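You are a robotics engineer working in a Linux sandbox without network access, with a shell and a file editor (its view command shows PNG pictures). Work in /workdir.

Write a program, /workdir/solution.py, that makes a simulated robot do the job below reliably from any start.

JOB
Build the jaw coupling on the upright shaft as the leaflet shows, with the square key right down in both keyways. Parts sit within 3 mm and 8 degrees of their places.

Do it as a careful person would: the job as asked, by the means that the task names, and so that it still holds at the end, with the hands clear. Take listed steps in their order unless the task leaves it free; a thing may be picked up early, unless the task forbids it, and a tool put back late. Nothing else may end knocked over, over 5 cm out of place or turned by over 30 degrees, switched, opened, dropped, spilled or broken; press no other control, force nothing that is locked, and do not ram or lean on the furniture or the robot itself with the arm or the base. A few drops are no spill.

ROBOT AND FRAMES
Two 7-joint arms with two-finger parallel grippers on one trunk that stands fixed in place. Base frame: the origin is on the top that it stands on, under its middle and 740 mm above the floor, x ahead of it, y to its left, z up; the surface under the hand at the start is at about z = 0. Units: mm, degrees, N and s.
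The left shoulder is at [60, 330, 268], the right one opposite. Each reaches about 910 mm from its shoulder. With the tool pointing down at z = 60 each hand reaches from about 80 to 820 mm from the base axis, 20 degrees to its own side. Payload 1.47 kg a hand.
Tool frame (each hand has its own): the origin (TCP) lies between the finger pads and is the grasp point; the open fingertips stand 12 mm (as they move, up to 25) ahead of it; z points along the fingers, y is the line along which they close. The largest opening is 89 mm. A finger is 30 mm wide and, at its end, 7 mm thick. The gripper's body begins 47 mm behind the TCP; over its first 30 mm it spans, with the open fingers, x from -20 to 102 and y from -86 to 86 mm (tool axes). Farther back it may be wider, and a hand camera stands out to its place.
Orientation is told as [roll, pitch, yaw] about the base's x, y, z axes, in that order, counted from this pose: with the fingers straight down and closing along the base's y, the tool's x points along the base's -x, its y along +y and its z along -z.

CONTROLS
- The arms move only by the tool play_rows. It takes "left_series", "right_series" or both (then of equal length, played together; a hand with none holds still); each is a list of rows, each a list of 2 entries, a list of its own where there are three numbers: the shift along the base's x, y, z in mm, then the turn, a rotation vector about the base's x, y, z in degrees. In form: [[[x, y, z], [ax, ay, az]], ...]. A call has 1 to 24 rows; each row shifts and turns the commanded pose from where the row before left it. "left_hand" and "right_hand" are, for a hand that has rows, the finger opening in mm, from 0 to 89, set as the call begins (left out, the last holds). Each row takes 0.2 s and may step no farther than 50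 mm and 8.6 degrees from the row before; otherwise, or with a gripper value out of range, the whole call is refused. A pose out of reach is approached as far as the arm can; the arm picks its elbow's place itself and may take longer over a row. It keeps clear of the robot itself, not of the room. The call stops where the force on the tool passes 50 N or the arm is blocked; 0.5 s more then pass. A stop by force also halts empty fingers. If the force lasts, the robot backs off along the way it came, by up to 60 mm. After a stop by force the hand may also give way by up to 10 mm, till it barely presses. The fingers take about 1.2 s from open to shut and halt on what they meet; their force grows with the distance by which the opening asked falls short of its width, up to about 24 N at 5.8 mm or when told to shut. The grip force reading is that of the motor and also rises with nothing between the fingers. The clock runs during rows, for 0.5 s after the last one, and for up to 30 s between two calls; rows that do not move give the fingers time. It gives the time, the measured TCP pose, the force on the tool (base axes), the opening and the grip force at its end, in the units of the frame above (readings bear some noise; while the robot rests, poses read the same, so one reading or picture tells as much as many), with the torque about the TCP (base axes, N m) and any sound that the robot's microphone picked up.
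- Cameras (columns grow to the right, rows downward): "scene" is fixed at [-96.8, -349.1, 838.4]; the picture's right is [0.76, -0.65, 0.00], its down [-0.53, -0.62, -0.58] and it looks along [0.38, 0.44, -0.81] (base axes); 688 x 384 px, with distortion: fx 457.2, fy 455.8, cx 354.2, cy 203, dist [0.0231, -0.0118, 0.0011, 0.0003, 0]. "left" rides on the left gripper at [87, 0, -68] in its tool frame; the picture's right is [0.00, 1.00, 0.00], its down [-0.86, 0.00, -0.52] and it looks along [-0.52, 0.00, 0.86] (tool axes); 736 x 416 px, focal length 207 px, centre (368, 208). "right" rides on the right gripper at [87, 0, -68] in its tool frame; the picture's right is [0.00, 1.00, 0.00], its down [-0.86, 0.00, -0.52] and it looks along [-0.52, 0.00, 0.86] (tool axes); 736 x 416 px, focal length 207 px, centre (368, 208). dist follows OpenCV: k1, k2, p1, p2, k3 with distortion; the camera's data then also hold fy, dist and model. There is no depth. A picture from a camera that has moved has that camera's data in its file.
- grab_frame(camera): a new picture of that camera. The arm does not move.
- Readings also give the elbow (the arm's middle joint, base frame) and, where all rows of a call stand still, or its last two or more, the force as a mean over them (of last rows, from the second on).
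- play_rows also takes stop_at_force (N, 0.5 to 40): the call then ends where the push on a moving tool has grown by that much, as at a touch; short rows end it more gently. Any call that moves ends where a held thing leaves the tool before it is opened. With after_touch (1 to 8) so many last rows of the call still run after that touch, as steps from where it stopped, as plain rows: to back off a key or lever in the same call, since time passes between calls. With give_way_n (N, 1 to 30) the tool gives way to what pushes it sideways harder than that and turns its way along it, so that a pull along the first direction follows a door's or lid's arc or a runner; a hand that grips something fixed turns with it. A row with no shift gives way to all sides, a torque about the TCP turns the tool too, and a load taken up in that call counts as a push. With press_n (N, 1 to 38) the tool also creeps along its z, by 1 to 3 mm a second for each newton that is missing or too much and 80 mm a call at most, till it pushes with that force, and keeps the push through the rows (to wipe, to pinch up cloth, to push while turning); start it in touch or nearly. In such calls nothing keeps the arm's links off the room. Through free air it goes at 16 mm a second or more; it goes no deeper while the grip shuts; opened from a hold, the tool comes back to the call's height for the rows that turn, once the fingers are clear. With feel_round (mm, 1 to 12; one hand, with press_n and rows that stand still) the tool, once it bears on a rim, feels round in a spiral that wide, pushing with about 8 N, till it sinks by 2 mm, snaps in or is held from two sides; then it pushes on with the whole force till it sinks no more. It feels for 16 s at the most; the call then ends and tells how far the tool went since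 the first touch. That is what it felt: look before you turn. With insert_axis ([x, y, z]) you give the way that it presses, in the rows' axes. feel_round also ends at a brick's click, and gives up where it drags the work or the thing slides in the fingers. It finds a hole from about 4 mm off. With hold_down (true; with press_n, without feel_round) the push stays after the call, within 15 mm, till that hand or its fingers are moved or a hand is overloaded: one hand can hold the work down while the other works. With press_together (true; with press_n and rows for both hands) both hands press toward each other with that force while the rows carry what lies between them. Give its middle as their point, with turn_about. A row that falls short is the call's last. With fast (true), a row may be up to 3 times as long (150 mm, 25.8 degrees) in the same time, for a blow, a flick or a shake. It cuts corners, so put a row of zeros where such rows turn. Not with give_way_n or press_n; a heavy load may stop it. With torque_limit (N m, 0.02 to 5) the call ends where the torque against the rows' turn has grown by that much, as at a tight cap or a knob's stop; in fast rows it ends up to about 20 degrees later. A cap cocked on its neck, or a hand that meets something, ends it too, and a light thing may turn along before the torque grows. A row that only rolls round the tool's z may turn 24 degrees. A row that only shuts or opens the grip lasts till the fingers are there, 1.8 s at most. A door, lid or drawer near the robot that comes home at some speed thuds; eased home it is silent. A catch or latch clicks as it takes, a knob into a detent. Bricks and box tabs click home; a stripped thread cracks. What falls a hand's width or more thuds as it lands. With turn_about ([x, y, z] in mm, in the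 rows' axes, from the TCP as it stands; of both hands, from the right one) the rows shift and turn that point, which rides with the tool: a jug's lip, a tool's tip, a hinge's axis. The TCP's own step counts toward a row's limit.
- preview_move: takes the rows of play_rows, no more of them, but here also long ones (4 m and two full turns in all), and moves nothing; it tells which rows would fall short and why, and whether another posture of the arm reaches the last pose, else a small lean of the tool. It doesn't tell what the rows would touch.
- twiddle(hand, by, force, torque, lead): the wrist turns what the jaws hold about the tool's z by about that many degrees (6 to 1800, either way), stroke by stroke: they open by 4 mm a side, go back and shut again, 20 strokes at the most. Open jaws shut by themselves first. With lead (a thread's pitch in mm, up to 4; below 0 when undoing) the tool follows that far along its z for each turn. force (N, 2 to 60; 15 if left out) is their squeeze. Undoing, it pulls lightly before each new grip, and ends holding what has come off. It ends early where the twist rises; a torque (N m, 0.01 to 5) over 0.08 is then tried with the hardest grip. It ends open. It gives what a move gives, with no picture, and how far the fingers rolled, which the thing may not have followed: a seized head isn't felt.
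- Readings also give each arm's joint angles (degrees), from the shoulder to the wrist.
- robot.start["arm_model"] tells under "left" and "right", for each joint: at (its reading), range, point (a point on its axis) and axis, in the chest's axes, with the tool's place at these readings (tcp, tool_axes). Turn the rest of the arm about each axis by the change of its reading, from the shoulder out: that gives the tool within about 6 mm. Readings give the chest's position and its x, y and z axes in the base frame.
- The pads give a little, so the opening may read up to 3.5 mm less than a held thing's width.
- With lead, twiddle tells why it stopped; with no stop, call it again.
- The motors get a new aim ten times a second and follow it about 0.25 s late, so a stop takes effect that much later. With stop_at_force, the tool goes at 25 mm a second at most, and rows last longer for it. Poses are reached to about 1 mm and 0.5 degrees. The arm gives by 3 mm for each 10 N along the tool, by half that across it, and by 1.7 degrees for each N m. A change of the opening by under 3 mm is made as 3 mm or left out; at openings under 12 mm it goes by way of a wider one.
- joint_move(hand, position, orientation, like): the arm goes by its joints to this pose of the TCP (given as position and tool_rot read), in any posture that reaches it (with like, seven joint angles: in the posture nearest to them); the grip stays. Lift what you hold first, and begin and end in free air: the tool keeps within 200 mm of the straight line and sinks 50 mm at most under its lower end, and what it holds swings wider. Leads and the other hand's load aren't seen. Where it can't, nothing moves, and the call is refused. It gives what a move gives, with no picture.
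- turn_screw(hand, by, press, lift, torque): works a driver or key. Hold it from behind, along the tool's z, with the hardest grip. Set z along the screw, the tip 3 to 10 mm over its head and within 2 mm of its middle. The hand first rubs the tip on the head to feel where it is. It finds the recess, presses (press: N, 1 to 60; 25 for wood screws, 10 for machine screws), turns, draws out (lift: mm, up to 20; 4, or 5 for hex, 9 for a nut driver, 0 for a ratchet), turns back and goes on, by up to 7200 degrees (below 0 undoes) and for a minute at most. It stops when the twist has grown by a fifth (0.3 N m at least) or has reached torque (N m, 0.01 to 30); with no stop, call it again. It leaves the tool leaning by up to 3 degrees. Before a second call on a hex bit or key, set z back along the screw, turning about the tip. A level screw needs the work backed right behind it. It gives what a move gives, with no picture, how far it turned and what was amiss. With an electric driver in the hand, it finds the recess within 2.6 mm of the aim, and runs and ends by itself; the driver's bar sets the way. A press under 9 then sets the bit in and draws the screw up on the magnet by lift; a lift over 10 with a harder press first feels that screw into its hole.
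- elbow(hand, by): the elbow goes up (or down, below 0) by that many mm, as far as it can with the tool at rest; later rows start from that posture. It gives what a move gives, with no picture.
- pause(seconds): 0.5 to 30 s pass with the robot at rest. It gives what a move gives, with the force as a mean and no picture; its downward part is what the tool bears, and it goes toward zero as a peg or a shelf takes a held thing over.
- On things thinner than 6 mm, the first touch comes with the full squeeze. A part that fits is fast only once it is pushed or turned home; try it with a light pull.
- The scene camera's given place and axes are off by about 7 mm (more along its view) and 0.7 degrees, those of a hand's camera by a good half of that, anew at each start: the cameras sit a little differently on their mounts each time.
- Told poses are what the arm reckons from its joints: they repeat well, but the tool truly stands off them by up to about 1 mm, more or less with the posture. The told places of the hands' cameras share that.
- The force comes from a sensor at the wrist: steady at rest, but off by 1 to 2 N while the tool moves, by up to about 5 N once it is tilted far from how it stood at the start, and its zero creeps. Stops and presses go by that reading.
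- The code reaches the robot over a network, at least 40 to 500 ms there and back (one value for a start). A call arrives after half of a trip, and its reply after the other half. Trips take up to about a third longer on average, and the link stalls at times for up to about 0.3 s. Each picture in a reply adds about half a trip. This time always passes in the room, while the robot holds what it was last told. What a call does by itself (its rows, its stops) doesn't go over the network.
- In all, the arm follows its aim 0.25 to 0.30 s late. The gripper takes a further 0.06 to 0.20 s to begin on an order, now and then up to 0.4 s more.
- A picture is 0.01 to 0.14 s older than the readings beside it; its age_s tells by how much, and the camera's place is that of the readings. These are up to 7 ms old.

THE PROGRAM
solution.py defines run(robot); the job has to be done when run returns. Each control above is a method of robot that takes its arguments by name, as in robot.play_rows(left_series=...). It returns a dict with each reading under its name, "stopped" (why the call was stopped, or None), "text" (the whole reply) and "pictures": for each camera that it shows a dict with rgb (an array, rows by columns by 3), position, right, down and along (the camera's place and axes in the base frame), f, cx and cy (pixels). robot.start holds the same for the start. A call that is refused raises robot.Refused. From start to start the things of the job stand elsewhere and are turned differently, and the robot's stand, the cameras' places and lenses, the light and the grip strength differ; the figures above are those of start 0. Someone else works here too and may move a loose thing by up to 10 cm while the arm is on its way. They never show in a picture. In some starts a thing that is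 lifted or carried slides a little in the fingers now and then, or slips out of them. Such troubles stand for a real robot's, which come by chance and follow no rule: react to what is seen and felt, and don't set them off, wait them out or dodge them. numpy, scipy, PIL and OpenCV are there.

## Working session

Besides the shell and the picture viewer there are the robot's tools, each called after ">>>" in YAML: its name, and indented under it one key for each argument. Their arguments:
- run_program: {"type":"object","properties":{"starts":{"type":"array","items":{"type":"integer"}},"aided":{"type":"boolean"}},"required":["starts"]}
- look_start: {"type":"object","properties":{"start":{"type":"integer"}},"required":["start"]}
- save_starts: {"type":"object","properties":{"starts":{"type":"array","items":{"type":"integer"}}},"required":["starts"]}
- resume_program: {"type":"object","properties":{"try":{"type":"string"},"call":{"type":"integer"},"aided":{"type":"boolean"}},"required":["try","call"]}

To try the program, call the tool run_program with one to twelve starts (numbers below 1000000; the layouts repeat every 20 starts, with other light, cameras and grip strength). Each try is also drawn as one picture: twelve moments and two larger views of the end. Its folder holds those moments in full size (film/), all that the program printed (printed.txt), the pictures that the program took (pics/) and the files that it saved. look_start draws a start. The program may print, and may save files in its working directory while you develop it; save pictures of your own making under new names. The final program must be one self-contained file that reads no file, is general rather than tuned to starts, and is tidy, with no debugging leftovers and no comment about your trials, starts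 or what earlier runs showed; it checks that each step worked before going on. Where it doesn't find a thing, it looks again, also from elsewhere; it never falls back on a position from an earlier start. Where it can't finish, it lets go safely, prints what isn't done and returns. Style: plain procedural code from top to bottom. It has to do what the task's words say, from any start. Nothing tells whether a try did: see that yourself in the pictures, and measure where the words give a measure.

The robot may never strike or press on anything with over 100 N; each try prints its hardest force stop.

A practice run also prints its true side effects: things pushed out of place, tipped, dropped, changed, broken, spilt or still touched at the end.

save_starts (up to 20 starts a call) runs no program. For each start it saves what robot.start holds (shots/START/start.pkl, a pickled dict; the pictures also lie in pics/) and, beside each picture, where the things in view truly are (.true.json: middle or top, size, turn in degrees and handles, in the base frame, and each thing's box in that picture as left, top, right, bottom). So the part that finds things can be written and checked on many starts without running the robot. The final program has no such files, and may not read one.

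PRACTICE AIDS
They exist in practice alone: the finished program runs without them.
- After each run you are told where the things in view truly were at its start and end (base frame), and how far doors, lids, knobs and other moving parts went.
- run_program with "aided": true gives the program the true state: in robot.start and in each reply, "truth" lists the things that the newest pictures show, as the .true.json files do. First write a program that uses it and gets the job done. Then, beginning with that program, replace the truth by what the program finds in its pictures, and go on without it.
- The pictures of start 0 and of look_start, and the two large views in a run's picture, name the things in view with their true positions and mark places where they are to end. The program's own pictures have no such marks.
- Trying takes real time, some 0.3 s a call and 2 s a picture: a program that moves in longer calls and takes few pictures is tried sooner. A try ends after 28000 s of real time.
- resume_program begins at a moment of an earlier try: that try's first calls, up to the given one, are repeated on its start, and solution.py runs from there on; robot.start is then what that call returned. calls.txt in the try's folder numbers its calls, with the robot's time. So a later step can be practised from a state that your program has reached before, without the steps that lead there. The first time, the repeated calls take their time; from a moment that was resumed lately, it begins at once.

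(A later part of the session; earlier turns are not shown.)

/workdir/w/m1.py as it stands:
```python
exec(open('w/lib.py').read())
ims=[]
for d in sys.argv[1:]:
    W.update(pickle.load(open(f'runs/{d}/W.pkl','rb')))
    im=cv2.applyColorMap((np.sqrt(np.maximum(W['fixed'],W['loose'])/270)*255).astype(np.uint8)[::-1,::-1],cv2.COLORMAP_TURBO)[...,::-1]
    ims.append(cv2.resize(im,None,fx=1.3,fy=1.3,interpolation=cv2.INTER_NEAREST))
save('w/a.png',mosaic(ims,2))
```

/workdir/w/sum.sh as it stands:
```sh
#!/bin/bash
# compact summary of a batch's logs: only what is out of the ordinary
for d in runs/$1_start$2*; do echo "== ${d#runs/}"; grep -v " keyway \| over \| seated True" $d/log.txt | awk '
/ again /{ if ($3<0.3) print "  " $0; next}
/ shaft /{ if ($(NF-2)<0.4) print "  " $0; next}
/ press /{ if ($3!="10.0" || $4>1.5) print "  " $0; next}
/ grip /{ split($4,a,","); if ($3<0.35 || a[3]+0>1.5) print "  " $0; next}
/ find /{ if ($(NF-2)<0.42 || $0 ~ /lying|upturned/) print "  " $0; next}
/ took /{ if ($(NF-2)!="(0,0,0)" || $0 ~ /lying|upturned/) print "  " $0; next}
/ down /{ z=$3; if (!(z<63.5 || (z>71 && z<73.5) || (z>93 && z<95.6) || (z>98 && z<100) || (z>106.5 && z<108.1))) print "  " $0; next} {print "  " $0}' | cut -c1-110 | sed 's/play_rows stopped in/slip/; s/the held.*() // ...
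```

>>> run_program:
  starts: [120,122,125,129,130,131]

```text
start 120: the program ran to its end; ended at 1019 s after 637 calls; force stops 0; side effects: none; picture: runs/021_start120/film.png
truly, at the start (base frame, mm): brass spacer middle [454.0, 42.0, 5.0], turned 77.0 degrees; grey jaw hub middle [283.0, 237.0, 19.0], turned 49.0 degrees; square key middle [456.0, 163.0, 13.0], turned 145.0 degrees; red spider middle [231.0, -211.0, 7.0], turned -164.0 degrees; black jaw hub middle [213.0, -101.0, 19.0], turned -114.0 degrees; key block middle [405.0, 250.0, 6.0], turned -90.0 degrees; leaflet middle [656.0, 44.0, 133.0], turned -95.0 degrees
truly, at the end (base frame, mm): brass spacer middle [335.0, 100.0, 67.0], turned 159.0 degrees; grey jaw hub middle [335.0, 100.0, 91.0], turned -89.0 degrees; red spider middle [335.0, 99.0, 105.0], turned -148.0 degrees; black jaw hub middle [335.0, 99.0, 118.0], turned -88.0 degrees; key block middle [405.0, 250.0, 6.0], turned -90.0 degrees
70 !! DROP spacer 57 (42,-19,130)
175 !! DROP grey hub 49 (-15,41,142)
381 !! DROP spider 123 (-35,-105,102)
447 !! DROP black hub 79 (-38,-62,154)
The coupling is built.

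start 122: the program ran to its end; ended at 516 s after 340 calls; force stops 0; side effects: none; picture: runs/021_start122/film.png
truly, at the start (base frame, mm): brass spacer middle [328.0, 75.0, 5.0], turned 146.0 degrees; grey jaw hub middle [345.0, 226.0, 19.0], turned 67.0 degrees; square key middle [252.0, -13.0, 13.0], turned -145.0 degrees; red spider middle [438.0, -186.0, 7.0], turned -123.0 degrees; black jaw hub middle [343.0, -270.0, 19.0], turned 74.0 degrees; key block middle [405.0, 50.0, 6.0], turned -90.0 degrees; leaflet middle [621.0, -128.0, 133.0], turned -87.0 degrees
truly, at the end (base frame, mm): brass spacer middle [335.0, -100.0, 67.0], turned 136.0 degrees; grey jaw hub middle [335.0, -100.0, 91.0], turned -90.0 degrees; square key middle [323.0, -100.0, 85.0], turned 89.0 degrees; red spider middle [335.0, -100.0, 105.0], turned -89.0 degrees; black jaw hub middle [336.0, -100.0, 118.0], turned -89.0 degrees
134 !! DROP grey hub 85 (19,73,105)
297 !! DROP black hub 96 (4.9,-93,107)
The coupling is built.

start 125: the program ran to its end; ended at 478 s after 290 calls; force stops 0; side effects: none; picture: runs/021_start125/film.png
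truly, at the start (base frame, mm): brass spacer middle [247.0, 16.0, 5.0], turned 4.0 degrees; grey jaw hub middle [434.0, -205.0, 19.0], turned 46.0 degrees; square key middle [476.0, -46.0, 13.0], turned 33.0 degrees; red spider middle [266.0, -403.0, 7.0], turned 171.0 degrees; black jaw hub middle [409.0, -474.0, 19.0], turned -55.0 degrees; key block middle [355.0, -100.0, 6.0], turned -90.0 degrees
truly, at the end (base frame, mm): brass spacer middle [285.0, -250.0, 67.0], turned -51.0 degrees; grey jaw hub middle [387.0, -420.0, 29.0], turned -93.0 degrees; square key middle [476.0, -46.0, 13.0], turned 33.0 degrees; red spider middle [266.0, -403.0, 7.0], turned 171.0 degrees; black jaw hub middle [409.0, -474.0, 19.0], turned -55.0 degrees
66 !! DROP spacer 93 (-12,81,100)
90 !! play_rows stopped in row 5 (right hand): the held  () (263,-165,71) -> (269,-188,101)
236 !! DROP grey hub 69 (65,19,111)
Not done, as neither hand can take the grey hub where it is. Still to be built in: grey hub, key, spider, black hub.

start 129: the program ran to its end; ended at 663 s after 253 calls; force stops 0; side effects: none; picture: runs/021_start129/film.png
truly, at the start (base frame, mm): brass spacer middle [466.0, 70.0, 5.0], turned -16.0 degrees; grey jaw hub middle [215.0, 75.0, 19.0], turned -93.0 degrees; square key middle [483.0, 125.0, 13.0], turned 67.0 degrees; red spider middle [465.0, -160.0, 7.0], turned 1.0 degrees; black jaw hub middle [182.0, -175.0, 19.0], turned -160.0 degrees; key block middle [405.0, 150.0, 6.0], turned -90.0 degrees; leaflet middle [687.0, 90.0, 133.0], turned -99.0 degrees
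truly, at the end (base frame, mm): brass spacer middle [335.0, 0.0, 67.0], turned -14.0 degrees; grey jaw hub middle [83.0, 23.0, 29.0], turned 178.0 degrees; square key middle [483.0, 125.0, 13.0], turned 67.0 degrees; red spider middle [465.0, -160.0, 7.0], turned 1.0 degrees; black jaw hub middle [182.0, -175.0, 19.0], turned -160.0 degrees; key block middle [405.0, 150.0, 6.0], turned -90.0 degrees
83 !! DROP spacer 92 (81,0.4,96)
150 !! DROP grey hub 73 (-59,38,117)
Not done, as neither hand can take the grey hub where it is. Still to be built in: grey hub, key, spider, black hub.

start 130: the program ran to its end; ended at 453 s after 330 calls; force stops 0; side effects: none; picture: runs/021_start130/film.png
truly, at the start (base frame, mm): brass spacer middle [143.0, 56.0, 5.0], turned -152.0 degrees; grey jaw hub middle [416.0, -2.0, 19.0], turned -150.0 degrees; square key middle [407.0, 265.0, 13.0], turned -96.0 degrees; red spider middle [440.0, -254.0, 7.0], turned 71.0 degrees; black jaw hub middle [355.0, -121.0, 19.0], turned -180.0 degrees; key block middle [355.0, 200.0, 6.0], turned -90.0 degrees; leaflet middle [643.0, 137.0, 133.0], turned -95.0 degrees
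truly, at the end (base frame, mm): brass spacer middle [285.0, 50.0, 67.0], turned -99.0 degrees; grey jaw hub middle [285.0, 50.0, 91.0], turned -91.0 degrees; red spider middle [286.0, 50.0, 105.0], turned 89.0 degrees; black jaw hub middle [287.0, 50.0, 118.0], turned -91.0 degrees; key block middle [355.0, 200.0, 6.0], turned -90.0 degrees
The coupling is built.

start 131: the program ran to its end; ended at 525 s after 339 calls; force stops 0; side effects: none; picture: runs/021_start131/film.png
truly, at the start (base frame, mm): brass spacer middle [227.0, 5.0, 5.0], turned 34.0 degrees; grey jaw hub middle [228.0, 248.0, 19.0], turned 2.0 degrees; square key middle [435.0, 130.0, 13.0], turned 152.0 degrees; red spider middle [303.0, -224.0, 7.0], turned 122.0 degrees; black jaw hub middle [449.0, 12.0, 19.0], turned 53.0 degrees; key block middle [405.0, 250.0, 6.0], turned -90.0 degrees
truly, at the end (base frame, mm): grey jaw hub middle [335.0, 100.0, 91.0], turned -90.0 degrees; square key middle [422.0, 125.0, 4.0], turned 118.0 degrees; red spider middle [303.0, -224.0, 7.0], turned 122.0 degrees; black jaw hub middle [449.0, 12.0, 19.0], turned 53.0 degrees; key block middle [405.0, 250.0, 6.0], turned -90.0 degrees
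70 !! DROP spacer 123 (-91,-81,76)
187 !! play_rows stopped in row 3 (left hand): the held t () (332,-57,41) -> (332,-57,74)
210 !! DROP grey hub 77 (-1.6,-71,107)
307 !! play_rows stopped in row 4 (left hand): the held t () (435,129,86) -> (400,119,132)
308 !! DROP key 48 (27,11,166)
Not done, as neither hand can take the key where it is. Still to be built in: key, spider, black hub.
```

```bash
cd /workdir && w/sum.sh 021; python3 w/m1.py 021_start125 021_start129 021_start131
```

```text
== 021_start120
  70 !! DROP spacer 57 (42,-19,130)
  78 shaft spacer 0.24 (1.8,-1.2,-1.3) 0.32
  85 find spacer 0.08 (364,81) 1.8
  85 glimpse spacer 0.14 (318,121,0)
  94 find spacer 0.20 (316,120) -3.1
  94 fallen spacer 0.20 (316,120,0) 0.00
  94 glimpse spacer 0.16 (318,118,0)
  175 !! DROP grey hub 49 (-15,41,142)
  183 shaft grey hub 0.25 (0,0,-2.4) 2.9
  189 find lying grey hub 0.13 (333,143) 91.6
  189 fallen lying grey hub 0.19 (337,127,26) 18.7
  189 glimpse grey hub 0.16 (329,111,12)
  195 find lying grey hub 0.21 (320,113) 160.8
  195 fallen lying grey hub 0.32 (354,82,42) 54.4
  195 glimpse grey hub 0.18 (332,91,12)
  223 find upturned grey hub 0.62 (396,382) 158.7
  234 took l upturned grey hub (-28,-8.0,0) 58.0 (4.1,1.4,35)
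  240 set upturned grey hub (0.9,0.9,0.9)
  251 find lying grey hub 0.36 (320,-141) 119.5
  259 again 0.27 (-1.2,2.4,0)
  262 took l lying grey hub (-28,-8.0,0) 58.0 (3.4,0.8,40)
  268 set lying grey hub (-0.4,0,-0.1)
  381 !! DROP spider 123 (-35,-105,102)
  411 down 105.9 (-0.4,-0.7,-0.4) (-0.1,0.5)
  447 !! DROP black hub 79 (-38,-62,154)
  456 find lying black hub 0.18 (304,47) 89.9
  456 fallen lying black hub 0.18 (304,47,0) 0.00
  456 glimpse black hub 0.22 (329,73,0)
  463 find lying black hub 0.21 (322,85) 43.6
  463 fallen lying black hub 0.22 (324,79,7.1) 6.9
  463 glimpse black hub 0.20 (326,84,12)
  492 find upturned black hub 0.58 (302,-53) -172.5
  503 took l upturned black hub (-28,-8.0,0) 58.0 (1.5,0.5,31)
  510 set upturned black hub (-0.3,0.7,-5.9)
  522 find lying black hub 0.54 (311,-112) 119.8
  522 fallen lying black hub 0.62 (315,-110,1.9) 9.1
  533 took l lying black hub (0,0,0) 57.1 (0.1,-3.4,32)
  539 set lying black hub (-0.2,-0.3,-3.7)
  549 find lying black hub 0.59 (303,-107) 120.8
  549 fallen lying black hub 0.61 (307,-105,1.4) 8.0
  560 took l lying black hub (0,0,0) 57.1 (0.5,-3.2,32)
  566 set lying black hub (-0.4,-0.4,-3.5)
  576 find lying black hub 0.64 (304,-107) 121.0
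  587 took l lying black hub (-28,-8.0,0) 57.6 (6.6,-0.1,38)
  593 set lying black hub (0.4,0,17)
== 021_start122
  91 find lying grey hub 0.05 (354,227) -81.8
  91 glimpse grey hub 0.09 (403,245,0)
  134 !! DROP grey hub 85 (19,73,105)
  144 find lying grey hub 0.15 (363,-21) 91.0
  144 fallen lying grey hub 0.28 (378,-44,22) 41.6
  144 glimpse grey hub 0.28 (357,12,0)
  192 again 0.11 (0,0,0)
  297 !! DROP black hub 96 (4.9,-93,107)
== 021_start125
  66 !! DROP spacer 93 (-12,81,100)
  90 !! slip row 5 (right hand): (263,-165,71) -> (269,-188,101)
  100 find spacer 0.06 (255,-198) -4.2
  100 glimpse spacer 0.45 (266,-148,0)
  127 down 81.2 (-2.2,2.2,12) (3.8,0.3)
  139 seated False (2.3,1.1) 0.17
  159 down 90.0 (2.0,2.8,0.2) (1.9,0.2)
  160 rub 0.60 90.0 (2.4,1.7,5.8) None
  161 rub 0.60 90.0 (-0.4,4.1,6.6) None
  162 rub 1.2 90.0 (5.1,-1.4,5.3) None
  163 rub 1.2 90.0 (-0.2,4.3,6.7) None
  164 rub 1.8 90.0 (4.8,-2.0,5.2) None
  165 rub 1.8 89.9 (-3.9,4.1,8.5) None
  166 rub 2.5 90.0 (7.0,-4.7,3.8) None
  167 rub 2.5 89.7 (-5.3,6.3,8.2) None
  172 set spacer (0.1,0.3,5.7)
  199 grip 0.59 (0,0.3,1.6) (0,0,-0.1)
  215 shaft spacer 0.39 (0.1,-0.1,0.6) 1.1
  236 !! DROP grey hub 69 (65,19,111)
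  246 find lying grey hub 0.09 (340,-237) -168.5
  246 fallen lying grey hub 0.18 (341,-223,14) 20.8
  246 glimpse grey hub 0.14 (286,-251,12)
  253 find lying grey hub 0.20 (292,-260) 14.9
  253 fallen lying grey hub 0.31 (305,-243,27) 55.1
  253 glimpse grey hub 0.20 (283,-242,12)
  282 glimpse grey hub 0.21 (408,-475,0)
  288 find lying grey hub 0.45 (380,-420) 176.5
== 021_start129
  50 find spacer 0.40 (466,69) 2.3
  50 fallen spacer 0.40 (466,69,0) 0.00
  55 again 0.04 (2.4,0,0)
  62 find spacer 0.03 (469,61) 0.68
  62 glimpse spacer 0.37 (474,1.8,0)
  83 !! DROP spacer 92 (81,0.4,96)
  91 find spacer 0.10 (417,-10) 1.2
  91 fallen spacer 0.33 (414,-4.2,11) 56.0
  91 glimpse spacer 0.44 (451,-31,0)
  150 !! DROP grey hub 73 (-59,38,117)
  158 find lying grey hub 0.19 (285,31) 0.08
  158 fallen lying grey hub 0.32 (284,35,22) 14.5
  158 glimpse grey hub 0.18 (315,8.6,0)
  164 find black hub 0.23 (315,18) -103.7
  164 fallen lying grey hub 0.32 (345,-24,42) 60.8
  164 glimpse grey hub 0.18 (326,-2.6,12)
  194 glimpse grey hub 0.23 (183,-176,0)
  202 find lying grey hub 0.28 (83,29) 88.5
  202 fallen lying grey hub 0.28 (83,29,0) 0.00
  202 glimpse grey hub 0.13 (74,21,0)
  208 find lying grey hub 0.24 (84,29) 88.5
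  208 fallen lying grey hub 0.24 (84,29,0) 0.00
  208 glimpse grey hub 0.11 (83,27,0)
  214 find lying grey hub 0.20 (411,157) 0.87
  214 fallen lying grey hub 0.32 (399,166,11) 28.6
  214 glimpse grey hub 0.12 (409,157,0)
  221 find black hub 0.18 (468,-159) 22.3
  221 fallen black hub 0.18 (468,-159,0) 0.00
  221 glimpse grey hub 0.14 (397,-86,0)
  228 find lying grey hub 0.12 (385,-96) 0.39
  228 fallen lying grey hub 0.19 (399,-75,32) 40.5
  228 glimpse grey hub 0.15 (355,-16,0)
  233 find grey hub 0.14 (43,-398) 20.1
  233 fallen upturned grey hub 0.29 (41,-432,4.7) 34.8
  233 glimpse grey hub 0.14 (58,-396,12)
  236 find lying grey hub 0.16 (64,-382) -114.8
  236 fallen lying grey hub 0.28 (82,-395,29) 51.6
  236 glimpse grey hub 0.20 (-6.5,-326,12)
  245 find lying grey hub 0.19 (285,30) 0.16
  245 fallen lying grey hub 0.32 (284,36,23) 16.8
  245 glimpse grey hub 0.17 (315,8.6,0)
  251 find black hub 0.23 (315,19) -101.5
  251 fallen lying grey hub 0.34 (310,-16,43) 57.0
== 021_start130
  76 down 90.7 (0.2,0,1.5) (1.2,0.4)
  77 rub 0.60 90.6 (-1.0,-2.1,5.4) None
  78 rub 0.60 90.5 (-3.5,1.0,7.5) None
  79 rub 1.2 90.6 (1.3,-0.7,5.2) None
  80 rub 1.2 90.6 (-2.7,0.3,5.7) None
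  81 rub 1.8 90.5 (1.9,-1.7,6.1) None
  82 rub 1.8 90.5 (-3.6,2.3,6.4) None
  83 rub 2.5 90.4 (1.7,-2.2,5.8) None
  84 rub 2.5 90.6 (-6.1,0.8,7.0) None
  89 set spacer (0.4,-0.2,5.0)
  121 down 86.9 (0.5,-0.9,-3.6) (-0.6,0.3)
  160 down 90.3 (0.4,-0.6,-2.3) (0.3,0.1)
  161 rub 0.60 90.2 (-0.1,0.2,3.3) None
  162 rub 0.60 90.1 (-3.0,-0.7,2.8) None
  163 rub 1.2 90.0 (1.7,-1.6,1.9) None
  164 rub 1.2 89.5 (-4.0,-0.5,2.5) None
  165 rub 1.8 88.6 (1.1,-1.9,2.1) None
  175 seated False (-0.3,0.3) 2.6
  317 rub 0.60 103.0 (-0.3,0.2,-3.9) None
  318 rub 0.60 97.6 (-5.4,3.2,3.1) None
  319 down 97.6 (-7.5,4.9,7.8)
== 021_start131
  70 !! DROP spacer 123 (-91,-81,76)
  162 set grey hub (-0.3,-0.2,0)
  187 !! slip row 3 (left hand): (332,-57,41) -> (332,-57,74)
  210 !! DROP grey hub 77 (-1.6,-71,107)
  220 find lying grey hub 0.11 (324,41) 74.8
  220 fallen lying grey hub 0.27 (364,43,26) 47.5
  220 glimpse grey hub 0.28 (338,-12,0)
  257 seated False (-0.5,0.2) 1.8
  307 !! slip row 4 (left hand): (435,129,86) -> (400,119,132)
  308 !! DROP key 48 (27,11,166)
  323 seated False (0.2,0.7) 1.2
  337 find lying key 0.33 (367,119) 119.5
  337 fallen lying key 0.51 (386,115,14) 86.6
```

View /workdir/w/a.png

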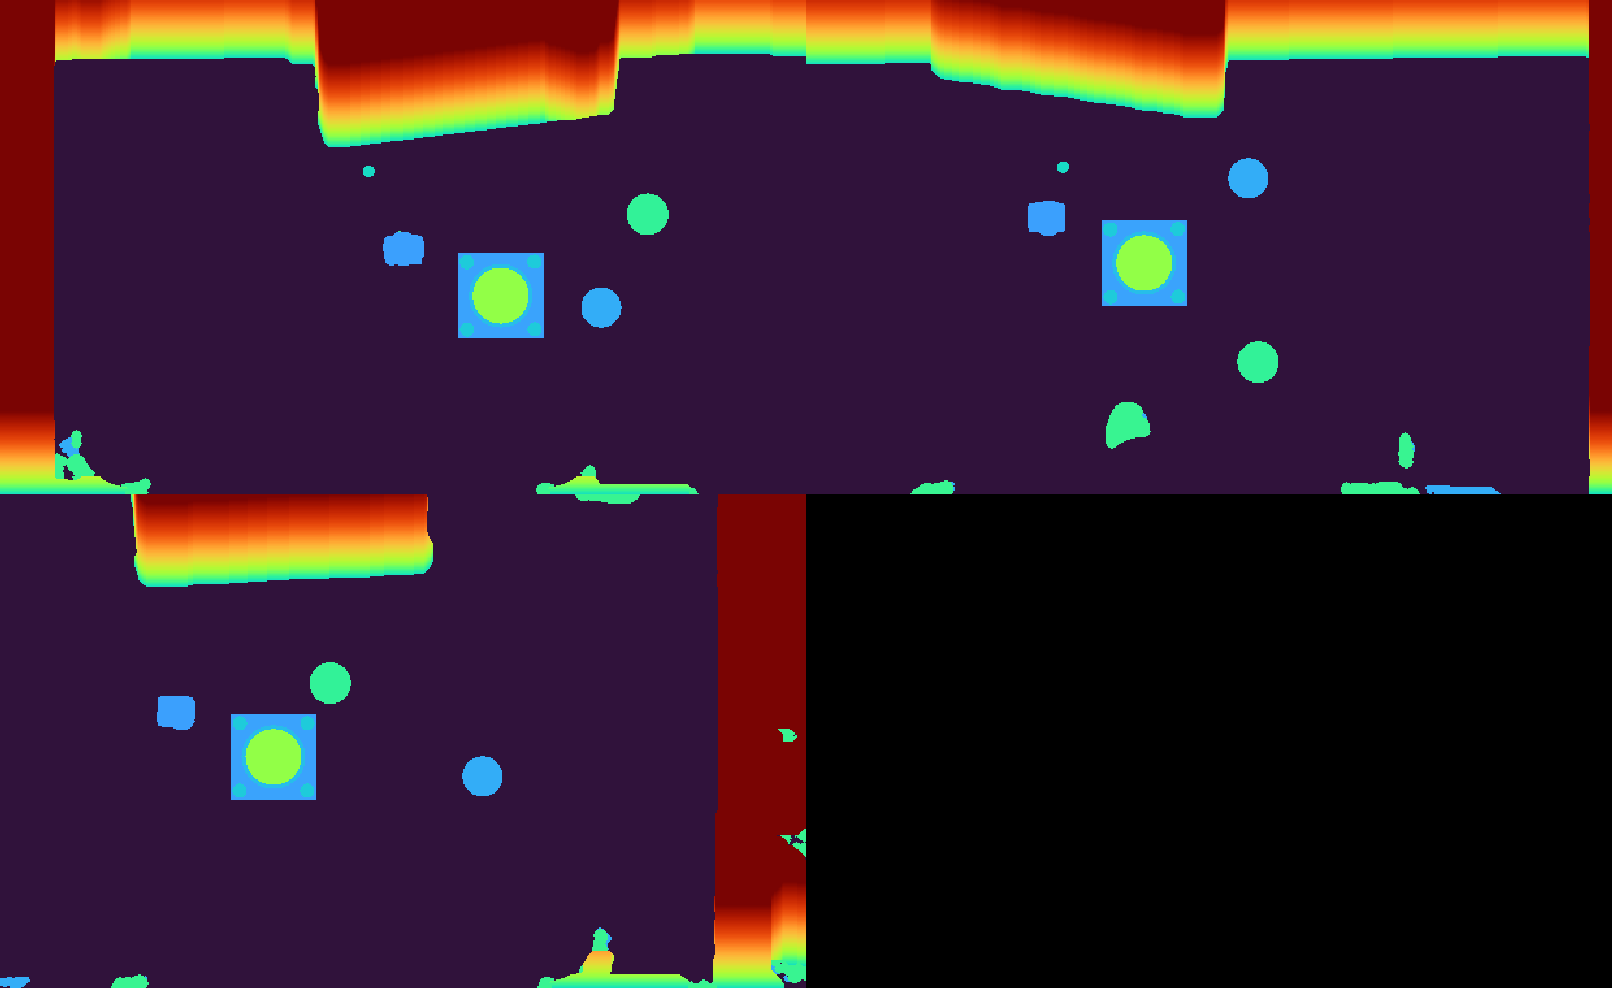

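```bash
cd /workdir && ls && wc -l src/* && cat build.sh && cat src/00_head.py src/10_shapes.py
```

```text
__pycache__
build.sh
pics
runs
shots
solution.py
src
start0
w
   65 src/00_head.py
  127 src/10_shapes.py
  192 src/20_vision.py
  136 src/30_map.py
  227 src/40_arm.py
   65 src/50_survey.py
  119 src/55_find.py
  258 src/60_pick.py
  162 src/70_build.py
   39 src/90_dev.py
   10 src/x0.py
   18 src/x1.py
   35 src/x2.py
   12 src/x3.py
   39 src/x4.py
    9 src/x5.py
   20 src/x6.py
 1533 total
#!/bin/bash
cd /workdir; cat src/[0-8]*.py > solution.py; for f in "$@"; do cat src/$f.py >> solution.py; done; python3 -m py_compile solution.py
"""Builds the jaw coupling on the upright shaft: spacer, grey hub, key, spider, black hub.

A pose is a pair (position, axes) in the base frame; lengths are mm, angles degrees.
Each part has its origin under its middle and its x axis toward its keyway.
"""
from collections import namedtuple
from itertools import islice

import cv2
import numpy as np
from scipy.spatial.transform import Rotation

HANDS = ('left', 'right')
UP = np.array([0.0, 0.0, 1.0])
FINGERS_DOWN = np.diag([-1.0, 1.0, -1.0])

W = {}  # what is known of the robot and the table in this run


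# ---------------------------------------------------------------- geometry

def wrap(angle, period=360.0):
    return (angle + period / 2) % period - period / 2


def turn(vector):
    return Rotation.from_rotvec(vector, degrees=True).as_matrix()


def turn_between(axes, goal):
    return Rotation.from_matrix(goal @ axes.T).as_rotvec(degrees=True)


def spin(yaw):
    return turn(UP * yaw)


def yaw_of(axes):
    return np.degrees(np.arctan2(axes[1, 0] - axes[0, 1], axes[0, 0] + axes[1, 1]))


def lean_of(axes):
    return np.degrees(np.arccos(np.clip(axes[2, 2], -1, 1)))


def upright(x, y, z=0.0, yaw=0.0):
    return np.array([x, y, z], float), spin(yaw)


def compose(a, b):
    return a[0] + a[1] @ b[0], a[1] @ b[1]


def invert(pose):
    return -pose[1].T @ pose[0], pose[1].T


def shifted(pose, by):
    return pose[0] + by, pose[1]


def apart(a, b):
    return np.hypot(a[0] - b[0], a[1] - b[1])


# ---------------------------------------------------------------- shapes

def arc(radius, first, last):
    angles = np.radians(np.linspace(first, last, int(abs(last - first) / 5) + 2))
    return radius * np.c_[np.cos(angles), np.sin(angles)]


def circle(radius):
    return arc(radius, 0, 360)[:-1]


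def keyed(radius, half_width, reach):
    angle = np.degrees(np.arcsin(half_width / radius))
    return np.vstack([arc(radius, angle, 360 - angle), [[reach, -half_width], [reach, half_width]]])


def box(x, y):
    return np.array([[x, y], [-x, y], [-x, -y], [x, -y]], float)


def turned(outline, yaw):
    return np.asarray(outline, float) @ spin(yaw)[:2, :2].T


def prism(outline, foot, top, hole=None, edges='top'):
    """An upright solid; edges names those that show in a picture (top, foot, sides)."""
    return dict(loops=[outline] if hole is None else [outline, hole], foot=foot, top=top, edges=edges)


def prism_edges(solid):
    """Points along a prism's edges, each with its direction: rows of x, y, z, dx, dy, dz."""
    rows = []
    for loop in solid['loops']:
        steps = np.roll(loop, -1, 0) - loop
        marks = np.r_[0, np.cumsum(np.linalg.norm(steps, axis=1))]
        steps /= np.diff(marks)[:, None]
        sharp = np.sum(steps * np.roll(steps, 1, 0), 1) < 0.9
        corners = np.r_[marks[:-1][sharp], marks[:-1][sharp] + marks[-1], -9]
        along = np.arange(0.5, marks[-1], 1.0 if marks[-1] < 150 or sharp.sum() > 4 else 2.0)
        along = along[np.abs(along[:, None] - corners).min(1) > 0.9]
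        side = np.searchsorted(marks, along) - 1
        flat = np.c_[loop[side] + steps[side] * (along - marks[side])[:, None], steps[side]]
        rows += [[x, y, solid[end], dx, dy, 0] for end in ('top', 'foot') if end in solid['edges']
                 for x, y, dx, dy in flat]
        if 'sides' in solid['edges']:
            rows += [[x, y, z, 0, 0, 1] for x, y in loop[sharp] for z in np.arange(solid['foot'] + 1.5, solid['top'] - 1)]
    return rows


def shape(*solids):
    """The edges of some prisms, and a relief (4 cells to the mm) that tells what hides them."""
    relief = np.full((640, 640), -99, np.float32)
    covers = []
    for solid in solids:
        inside = np.zeros(relief.shape, np.uint8)
        cv2.fillPoly(inside, [np.round((loop * 4 + 320) * 16).astype(np.int32) for loop in solid['loops']], 1, shift=4)
        relief[(inside > 0) & (relief < solid['top'])] = solid['top']
        covers.append(cv2.dilate(inside, np.ones((5, 5), np.uint8)))
    edges = np.array([row for solid in solids for row in prism_edges(solid) if not any(
        beside is not solid and beside['foot'] - 0.1 < row[2] < beside['top'] + 0.1
        and cover[round(row[1] * 4 + 320), round(row[0] * 4 + 320)] for beside, cover in zip(solids, covers))])
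    return dict(points=edges[:, :3], tangents=edges[:, 3:], relief=cv2.erode(relief, np.ones((3, 3), np.uint8)))


def hub(bore, first_jaw, jaws_up):
    jaw = np.vstack([arc(29, -18, 18), arc(16.9, 18, -18)[[0, -1]]])
    body, jaws = ((1, 26), (26, 37.7, None, 'top')) if jaws_up else ((13, 38), (0.5, 13, None, 'foot sides'))
    return shape(prism(circle(28.9), *body, bore, 'top foot'),
                 *[prism(turned(jaw, first_jaw + yaw), *jaws) for yaw in (0, 120, 240)])


def barrel(radius, half_length):
    """A cylinder that lies along x: its two rims, and the two lines that outline it from above."""
    relief = shape(*[prism(box(half_length, y), 0, radius + z - 0.5) for y, z in arc(radius - 0.5, 0, 85)])['relief']
    rims = [[x, y, radius + z, 0, -z / radius, y / radius] for x in (-half_length, half_length) for y, z in circle(radius)]
    lines = [[x, y, radius + z, 1, 0, 0] for x in np.arange(1 - half_length, half_length) for y, z in arc(radius, 15, 165)[[0, -1]]]
    edges = np.array(rims + lines)
    return dict(points=edges[:, :3], tangents=edges[:, 3:], relief=relief)


GREY_BORE, BLACK_BORE = keyed(12.2, 4.3, 16.3), keyed(9.5, 3.1, 12.55)
LOBE = [[16.05, -3], [27.8, -5.5], [27.8, 5.5], [16.05, 3]]
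ROUND_BASE = [prism(circle(46.3), 12, 16.6), prism(circle(40), 17, 30, edges=''), prism(circle(36), 17, 44, edges=''),
              prism(circle(32.75), 50, 56.3), prism(circle(15.3), 57, 60.8)]
BOLTS = [prism(turned(circle(4.3) + [26.05, 0], yaw), 57, 58) for yaw in (0, 120, 240)]
SHAPES = {
    'round base': shape(*ROUND_BASE, prism(circle(11.1), 62, 98)),
    'base': shape(*ROUND_BASE, *BOLTS, prism(box(64.1, 64.1), 0, 11.6), prism(keyed(11.1, 4.9, 7.2), 62, 98)),
    'key block': shape(prism(box(25, 20), 0, 11, box(4.5, 4.5))),
    'spacer': shape(prism(circle(18.8), 1.2, 10.6, circle(12.4), 'top foot')),
    'key': shape(prism(box(3.6, 3.6), 0, 25)),
    'spider': shape(prism(np.vstack([turned(LOBE, yaw) for yaw in range(30, 360, 60)]), 0, 12.9, circle(6.9))),
    'grey hub': hub(GREY_BORE, 60, True),
    'black hub': hub(BLACK_BORE, 0, False),
    'upturned grey hub': hub(GREY_BORE, 60, False),
    'upturned black hub': hub(BLACK_BORE, 0, True),
    'lying grey hub': barrel(29, 13),
    'lying black hub': barrel(29, 12.5),
    'lying key': shape(prism(box(12.2, 3.8), 0, 8)),
}

# Size; the turn after which it looks the same; the least match that counts as found; the width that the fingers
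# close on, the height of their tips over its foot, and the step between the headings at which they can take it.
Kind = namedtuple('Kind', 'radius height period least width tips step')
KINDS = {
    'key block': Kind(32, 11, 180, 0.25, 0, 0, 0),
    'spacer': Kind(19, 10, 5, 0.35, 38, 1.5, 15),
    'key': Kind(6, 25, 90, 0.3, 8, 17.5, 90),
    'spider': Kind(28, 13, 60, 0.35, 55, 5, 30),
    'grey hub': Kind(29, 38, 360, 0.35, 58, 8, 15),
    'black hub': Kind(29, 38, 360, 0.35, 58, 16, 15),
    'upturned grey hub': Kind(29, 38, 360, 0.35, 58, 7, 15),
    'upturned black hub': Kind(29, 38, 360, 0.35, 58, 2, 15),
    'lying grey hub': Kind(36, 58, 180, 0.33, 58, 11, 180),
    'lying black hub': Kind(36, 58, 180, 0.33, 58, 11, 180),
    'lying key': Kind(13, 8, 180, 0.38, 8, 1.3, 180),
}


def part_of(name):
    return name.replace('lying ', '').replace('upturned ', '')


def postures(part):
    return [name for name in KINDS if part_of(name) == part]
```

```bash
cd /workdir && cat src/20_vision.py src/30_map.py
```

```text
# ---------------------------------------------------------------- pictures

def prepare(picture, hand, tool, width):
    """A hand camera's picture with the images that the searches below work on."""
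    left, _, right = np.linalg.svd(np.array([picture['right'], picture['down'], picture['along']], float))
    rgb = picture['rgb'].astype(np.float32)
    return dict(hand=hand, tool=tool, width=width, rgb=rgb, f=picture['f'], axes=left @ right,
                position=np.array(picture['position'], float), centre=np.array([picture['cx'], picture['cy']]) - 0.5,
                smooth=cv2.GaussianBlur(16 * np.sqrt(rgb + 4), (0, 0), 0.6))


def camera(pic, mount=None):
    """The camera's place and axes (as rows), corrected by how it sits on its mount."""
    mount = W[pic['hand']]['mount'] if mount is None else mount
    return pic['position'] + mount[:3] @ pic['axes'], turn(mount[3:]) @ pic['axes']


def project(pic, points, mount=None):
    eye, axes = camera(pic, mount)
    local = (points - eye) @ axes.T
    return local[..., :2] / np.maximum(local[..., 2:], 1.0) * pic['f'] + pic['centre']


def sample(image, pixels, how=cv2.INTER_LINEAR):
    pixels = np.clip(pixels, -9, 9999).astype(np.float32)
    return cv2.remap(image, pixels[..., 0], pixels[..., 1], how, borderMode=cv2.BORDER_REPLICATE)


def fingertip(width):
    """How far the fingertips stand ahead of the TCP at this opening."""
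    return np.interp(width, [0, 8, 20, 38, 58, 70, 89], [24, 24.6, 25, 24.2, 21.3, 18.6, 12])


def in_view(pic, points):
    """Which points lie in the picture and not behind the gripper."""
    pixels = project(pic, points)
    free = (pixels > 4).all(-1) & (pixels < np.array(pic['rgb'].shape[1::-1]) - [5, 60]).all(-1)
    origin, axes = pic['tool']
    eye = (camera(pic)[0] - origin) @ axes
    rays = (points - origin) @ axes - eye
    for x in (17, 8, 0, -8, -17):
        share = (x - eye[0]) / np.minimum(rays[..., 0], -1e-6)
        out = np.abs(eye[1] + rays[..., 1] * share) - pic['width'] / 2
        z = eye[2] + rays[..., 2] * share
        free &= (share > 1) | (z > fingertip(pic['width']) + 2.5) | (out < -2.5) | (out > 28 + np.maximum(0, -z))
    return free


def visible_edges(pic, name, pose):
    """The shape's edge points that the picture can show, their pixels and their directions there."""
    model = SHAPES[name]
    points = model['points']
    rays = (camera(pic)[0] - pose[0]) @ pose[1] - points
    rays /= np.linalg.norm(rays, axis=1)[:, None]
    path = points[:, None] + rays[:, None] * np.r_[np.arange(0.8, 10, 0.8), np.arange(10, 100, 2.5)][:, None]
    clear = (sample(model['relief'], path[..., :2] * 4 + 320, cv2.INTER_NEAREST) < path[..., 2] + 0.05).all(1)
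    world = points @ pose[1].T + pose[0]
    keep = clear & in_view(pic, world) & (np.abs(np.sum(rays * model['tangents'], 1)) < 0.93)
    pixels = project(pic, world[keep])
    along = project(pic, world[keep] + 0.1 * model['tangents'][keep] @ pose[1].T) - pixels
    return points[keep], pixels, along / (np.linalg.norm(along, axis=1)[:, None] + 1e-9)


def edge_field(pic, blur):
    """Edge directions as doubled angles, of length near 1 on any clear edge."""
    if ('field', blur) not in pic:
        gx, gy = (cv2.Sobel(pic['smooth'], cv2.CV_32F, *order) / 8 for order in ((1, 0), (0, 1)))
        xx, xy, yy = ((a * b).sum(2) for a, b in ((gx, gx), (gx, gy), (gy, gy)))
        field = np.dstack([yy - xx, -2 * xy]) / (xx + yy + 40)[..., None]
        pic['field', blur] = cv2.GaussianBlur(field, (0, 0), blur)
    return pic['field', blur]


def scan(name, pics, pose, reach=0.0, yaws=(0.0,), blur=1.0):
    """The best match (0 to 1) of the shape's edges among shifts and turns of a pose, and that pose."""
    steps = np.linspace(-reach, reach, 2 * int(reach / max(1.2, 0.9 * blur)) + 1)
    shifts = np.array([[x, y, 0] for x in steps for y in steps])
    best = (-1.0, pose)
    for yaw in yaws:
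        trial = (pose[0], pose[1] @ spin(yaw))
        total = np.zeros(len(shifts))
        for pic in pics:
            points, _, along = visible_edges(pic, name, trial)
            if len(points):
                pixels = project(pic, (points @ trial[1].T + trial[0])[None] + shifts[:, None])
                doubled = np.c_[along[:, 0] ** 2 - along[:, 1] ** 2, 2 * along[:, 0] * along[:, 1]]
                total += np.einsum('spc,pc->s', sample(edge_field(pic, blur), pixels), doubled) / (len(points) + 8)
        if total.max() / len(pics) > best[0]:
            best = (total.max() / len(pics), shifted(trial, shifts[total.argmax()]))
    return best


def nearest_edges(pic, pixels, along, reach):
    """For each pixel the strongest edge within reach across it: its place, its normal and a weight."""
    normals = np.c_[-along[:, 1], along[:, 0]]
    offsets = np.arange(-reach - 1, reach + 1.01, 0.25)
    lines = pixels[:, None] + normals[:, None] * offsets[:, None]
    profile = sum(sample(pic['smooth'], lines + k * along[:, None], cv2.INTER_CUBIC) for k in (-1, 0, 1)) / 3
    slope = np.linalg.norm(profile[:, 4:] - profile[:, :-4], axis=2)
    before, at, after, offsets = slope[:, :-2], slope[:, 1:-1], slope[:, 2:], offsets[3:-3]
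    merit = np.where((at >= before) & (at > after), at * np.exp(-0.5 * (offsets / reach) ** 2), 0)
    pick = np.arange(len(pixels)), merit.argmax(1)
    fine = 0.125 * (before - after)[pick] / np.minimum((before - 2 * at + after)[pick], -1e-6)
    found = pixels + normals * np.clip(offsets[pick[1]] + fine, -reach, reach)[:, None]
    return found, normals, np.clip((at[pick] - 3) / 15, 0, 1) * (merit[pick] > 0)


ON_TABLE = (20, 20, 0.01, 0.01, 0.01, 20)


def fit(name, pics, pose, slack=ON_TABLE, reaches=(3, 2, 1.5, 1.5), calibrate=False, frame=np.eye(3)):
    """Refines a pose on the pictures' edges. slack tells how far each shift and turn may be off, in
    the axes of frame. With calibrate, the mount of the pictures' camera is refined too."""
    state = W[pics[0]['hand']]
    pivot = SHAPES[name]['points'].mean(0)
    spread = np.r_[slack, [5, 5, 10, 1, 1, 1] * calibrate]
    x = np.r_[np.zeros(6), state['mount'][:6 * calibrate]]

    def moved(x):
        axes = turn(frame @ x[3:6]) @ pose[1]
        return pose[0] + frame @ x[:3] + (pose[1] - axes) @ pivot, axes

    def misses(x):
        position, axes = moved(x)
        parts = [weights * np.sum((project(pic, points @ axes.T + position, x[6:] if calibrate else None) - found)
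                                  * normals, 1) for pic, points, found, normals, weights in matches]
        return np.concatenate(parts + [x / spread])

    for reach in reaches:
        matches = []
        for pic in pics:
            points, pixels, along = visible_edges(pic, name, moved(x))
            if len(points):
                matches.append((pic, points, *nearest_edges(pic, pixels, along, reach)))
        miss = misses(x)
        jacobian = np.array([(misses(x + 1e-4 * unit) - miss) / 1e-4 for unit in np.eye(len(x))]).T
        step = np.zeros(len(x))
        for _ in range(5):
            trust = 1 / (1 + (4 * (miss + jacobian @ step) / reach) ** 2)
            trust[-len(x):] = 1
            step = -np.linalg.solve(jacobian.T @ (jacobian * trust[:, None]), jacobian.T @ (trust * miss))
        x = x + step
        if calibrate:
            state['mount'] = x[6:]
    return moved(x)


def colours(pic):
    """Per pixel, from 0 to 1: not bare table, red, brass, blue."""
    if 'colours' not in pic:
        log = np.log(cv2.GaussianBlur(pic['rgb'], (0, 0), 0.7) + 5)
        look = np.dstack([cv2.GaussianBlur(log[..., [0, 2]] - log[..., [1]], (0, 0), 0.8), log.mean(2)])
        ground = grid(0)[10:260:4, 80:500:4].reshape(-1, 3)
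        seen = sample(look, project(pic, ground[in_view(pic, ground)])[None])[0]
        table = np.median(seen, 0)
        for near in (0.12, 0.08, 0.06, 0.06):
            table = np.median(seen[np.linalg.norm((seen - table)[:, :2], axis=1) < near], 0)
        bare = (np.linalg.norm((look - table)[..., :2], axis=2) < 0.07) & (np.abs(look - table)[..., 2] < 0.7)
        for _ in range(2):
            sums = np.dstack([look * bare[..., None], bare]).astype(np.float32)
            sums = cv2.blur(cv2.blur(sums, (31, 31)), (31, 31))
            local = (sums[..., :3] + 0.02 * table) / (sums[..., 3:] + 0.02)
            unlike = np.linalg.norm((look - local) / [0.065, 0.065, 0.27], axis=2)
            bare &= unlike < 0.8
        red, blue, _ = np.moveaxis(look - table, 2, 0)
        masks = [np.clip(2 * unlike - 1, 0, 1), (red > 0.5) & (blue > -0.2), (red > 0.15) & (blue < -0.2),
                 (red < -0.1) & (blue > 0.3)]
        pic['colours'] = np.dstack(masks).astype(np.float32)
    return pic['colours']


CELL = 2.0
CORNER = np.array([-20.0, -720.0])


def grid(z):
    x, y = np.meshgrid(CORNER[0] + CELL * np.arange(380), CORNER[1] + CELL * np.arange(620), indexing='ij')
    return np.dstack([x, y, np.full(x.shape, z)])


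def level(pics, z):
    """The colours of a level plane, as a mean over the pictures; 1 for 'not bare' where none shows it."""
    points = grid(z)
    total, weights = np.zeros(points.shape[:2] + (4,)), np.full(points.shape[:2], 1e-3)
    total[..., 0] = weights
    for pic in pics:
        weight = in_view(pic, points) * (300 / np.linalg.norm(points - camera(pic)[0], axis=2)) ** 2
        total += weight[..., None] * sample(colours(pic), project(pic, points))
        weights += weight
    return (total / weights[..., None]).astype(np.float32)


# ---------------------------------------------------------------- the table

def disc(image, radius):
    cells = np.arange(-int(radius / CELL), int(radius / CELL) + 1) * CELL
    kernel = (np.hypot(*np.meshgrid(cells, cells)) <= radius).astype(np.float32)
    return cv2.filter2D(image.astype(np.float32), -1, kernel / kernel.sum())


def grown(mask, radius):
    return disc(mask, radius) > 1e-4


def within(centre, radius):
    return np.linalg.norm(grid(0)[..., :2] - centre[:2], axis=2) <= radius


def under(pose, half_x, half_y):
    return (np.abs((grid(0) - pose[0]) @ pose[1])[..., :2] <= [half_x, half_y]).all(2)


def peaks(image, least, spacing, most=3):
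    """The places of the highest values of a table image."""
    image, found = image.copy(), []
    while len(found) < most and image.max() > least:
        found.append(grid(0)[np.unravel_index(image.argmax(), image.shape)])
        image[within(found[-1], spacing)] = 0
    return found


def showing(pics, point, most):
    """The nearest pictures in which a point is in view."""
    useful = [pic for pic in pics if in_view(pic, point + UP * 10)]
    return sorted(useful, key=lambda pic: np.linalg.norm(pic['position'] - point))[:most]


def match(name, pics, point, reach):
    """Looks for a part that stands within reach of a point, turned any way: its match and its pose."""
    period = KINDS[name].period
    rough = scan(name, pics, upright(*point), reach, np.arange(0, min(period, 180), 15.0), 1.5)[1]
    pose = scan(name, pics, rough, 1.2, np.arange(0, period, 5.0))[1]
    pose = fit(name, pics, pose)
    return scan(name, pics, pose)[0], pose


def find_base(pics):
    blue = disc(level(pics, 25)[..., 3], 45)
    tries = [scan('round base', pics, upright(*point), 32, blur=2.0) for point in peaks(blue, 0.15, 80)]
    score, pose = max(tries, key=lambda t: t[0], default=(0, None))
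    return pose if score > 0.15 else None


def read_table(pics, wanted):
    """Maps how high things stand on the table, and lists the likely places of the wanted parts."""
    low, middle, high = (level(pics, z) for z in (4, 21, 36))
    plate = under(W['base'], 67, 67)
    robot = within(np.zeros(2), 75) | np.any([within(W[hand]['shoulder'], 72) for hand in HANDS], 0)
    taken = (low[..., 0] > 0.8) & ~plate & ~robot
    count, labels, stats, _ = cv2.connectedComponentsWithStats((disc(taken, 10) > 0.95).astype(np.uint8))
    large = grown(np.isin(labels, [k for k in range(1, count) if stats[k, 2:4].max() * CELL > 140]), 11)
    leaning = np.minimum(25 + 1.9 * CELL * np.cumsum(large, 0), 270) * large  # the leaflet leans back
    bolts = [within(W['base'][0] + W['base'][1][:, :2] @ corner, 11) * 21.0 for corner in box(52, 52)]
    housing = [within(W['base'][0], radius) * top for radius, top in ((49, 18.0), (43, 62.0))]
    W['fixed'] = np.max([cv2.dilate(leaning, np.ones((1, 9))), under(W['base'], 66, 66) * 12.5, *bolts, *housing], 0)
    W['loose'] = np.maximum(grown(taken, 2) * 14.0, grown(taken & (high[..., 0] > 0.85), 8) * 40.0) * ~large

    well_seen = sum(in_view(pic, grid(4)).astype(int) for pic in pics) >= 2
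    near = well_seen & (grid(0)[..., 0] > 30) & ~robot & ~grown(large, 6) & within(W['base'][0], 520)
    field = near & ~plate
    tall, flat = np.minimum(low[..., 0], middle[..., 0]) ** 3 * field, low[..., 0] ** 3 * field
    hubs = peaks(disc(tall, 27) - 0.5 * disc(tall, 45), 0.12, 45, 6)
    tints = np.maximum(low, middle) * near[..., None]
    hints = {'spacer': peaks(disc(tints[..., 2], 19), 0.06, 45), 'grey hub': hubs, 'black hub': hubs,
             'spider': peaks(disc(tints[..., 1], 26), 0.08, 55)}
    W['places'] = {}
    for part in (part for part in wanted if part in hints):
        names = postures(part) if part in W['handled'] else [part]
        W['places'][part] = rank(pics, [(name, point) for point in hints[part] for name in names], 0)
        for name, pose in W['places'][part][:1]:
            field &= ~within(pose[0], KINDS[name].radius + 7)
            wipe(name, pose)
            stamp(name, pose)
    blocks = peaks(disc(flat * field, 20) - 0.5 * disc(flat * field, 36), 0.4, 40, 2)
    block = rank(pics, [('key block', point) for point in blocks], 0.3)[:1]
    for _, pose in block:
        field &= ~under(pose, 28, 23)
        W['loose'][under(pose, 33, 28)] = np.minimum(W['loose'][under(pose, 33, 28)], 12)
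        W['fixed'] = np.maximum(W['fixed'], under(pose, 27, 22) * 12.0)
    if 'key' in wanted:
        field &= ~grown(disc(taken, 11) > 0.99, 13) & within(W['base'][0], 450)
        places = key_places(pics, tall * field, flat * field, ~grown(robot | large | ~well_seen, 12))
        for name, pose in places[:1]:
            wipe(name, pose)
            stamp(name, pose)
        W['places']['key'] = places[:4] + [('lying key', pose) for _, pose in block]


def key_places(pics, tall, flat, field):
    """Where something slim stands or lies alone, the likeliest place first."""
    found = []
    for name, image in (('key', tall), ('lying key', flat)):
        slim = (disc(image, 3) - disc(image, 12)) * field
        for point in peaks(slim, 0.15, 14, 4):
            score, pose = match(name, showing(pics, point, 4), point, 4)
            inside = under(pose, 3, 3) if name == 'key' else under(pose, 11, 3)
            around = under(pose, 11, 11) & ~under(pose, 7, 7) if name == 'key' else under(pose, 11, 12) & ~under(pose, 11, 7)
            found.append(((score + 0.2) * (image[inside].mean() - image[around].mean()), name, pose))
    W.setdefault('log', []).append([(name, round(float(s), 2), p[0][:2].round().tolist()) for s, name, p in sorted(found, key=lambda t: -t[0])])
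    return best_first(found, 0.04)


def rank(pics, tries, least):
    """Matches some (shape, point) pairs, and gives those that are good enough as (shape, pose)."""
    found = [(score, name, pose) for name, point in tries for score, pose in [match(name, showing(pics, point, 4), point, 6)]]
    W.setdefault('log', []).append([(name, round(float(s), 2), p[0][:2].round().tolist()) for s, name, p in sorted(found, key=lambda t: -t[0])])
    return best_first(found, least)


def best_first(found, least):
    """Sorts (merit, shape, pose) into (shape, pose), with one entry for each place."""
    places = []
    for merit, name, pose in sorted(found, key=lambda t: -t[0]):
        if merit > least and all(apart(pose[0], known[0]) > 1.5 * KINDS[name].radius for _, known in places):
            places.append((name, pose))
    return places


def stamp(name, pose):
    W['loose'] = np.maximum(W['loose'], within(pose[0], KINDS[name].radius + 3) * (KINDS[name].height + 1.0))


def wipe(name, pose):
    """Takes a part out of the height map, along with the fringe that its shadow left there."""
    W['loose'][within(pose[0] + pose[1][:, 2] * KINDS[name].height / 2, KINDS[name].radius + 9)] = 0
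    W['loose'] *= grown(disc(W['loose'] > 0, 6) > 0.95, 8)
```

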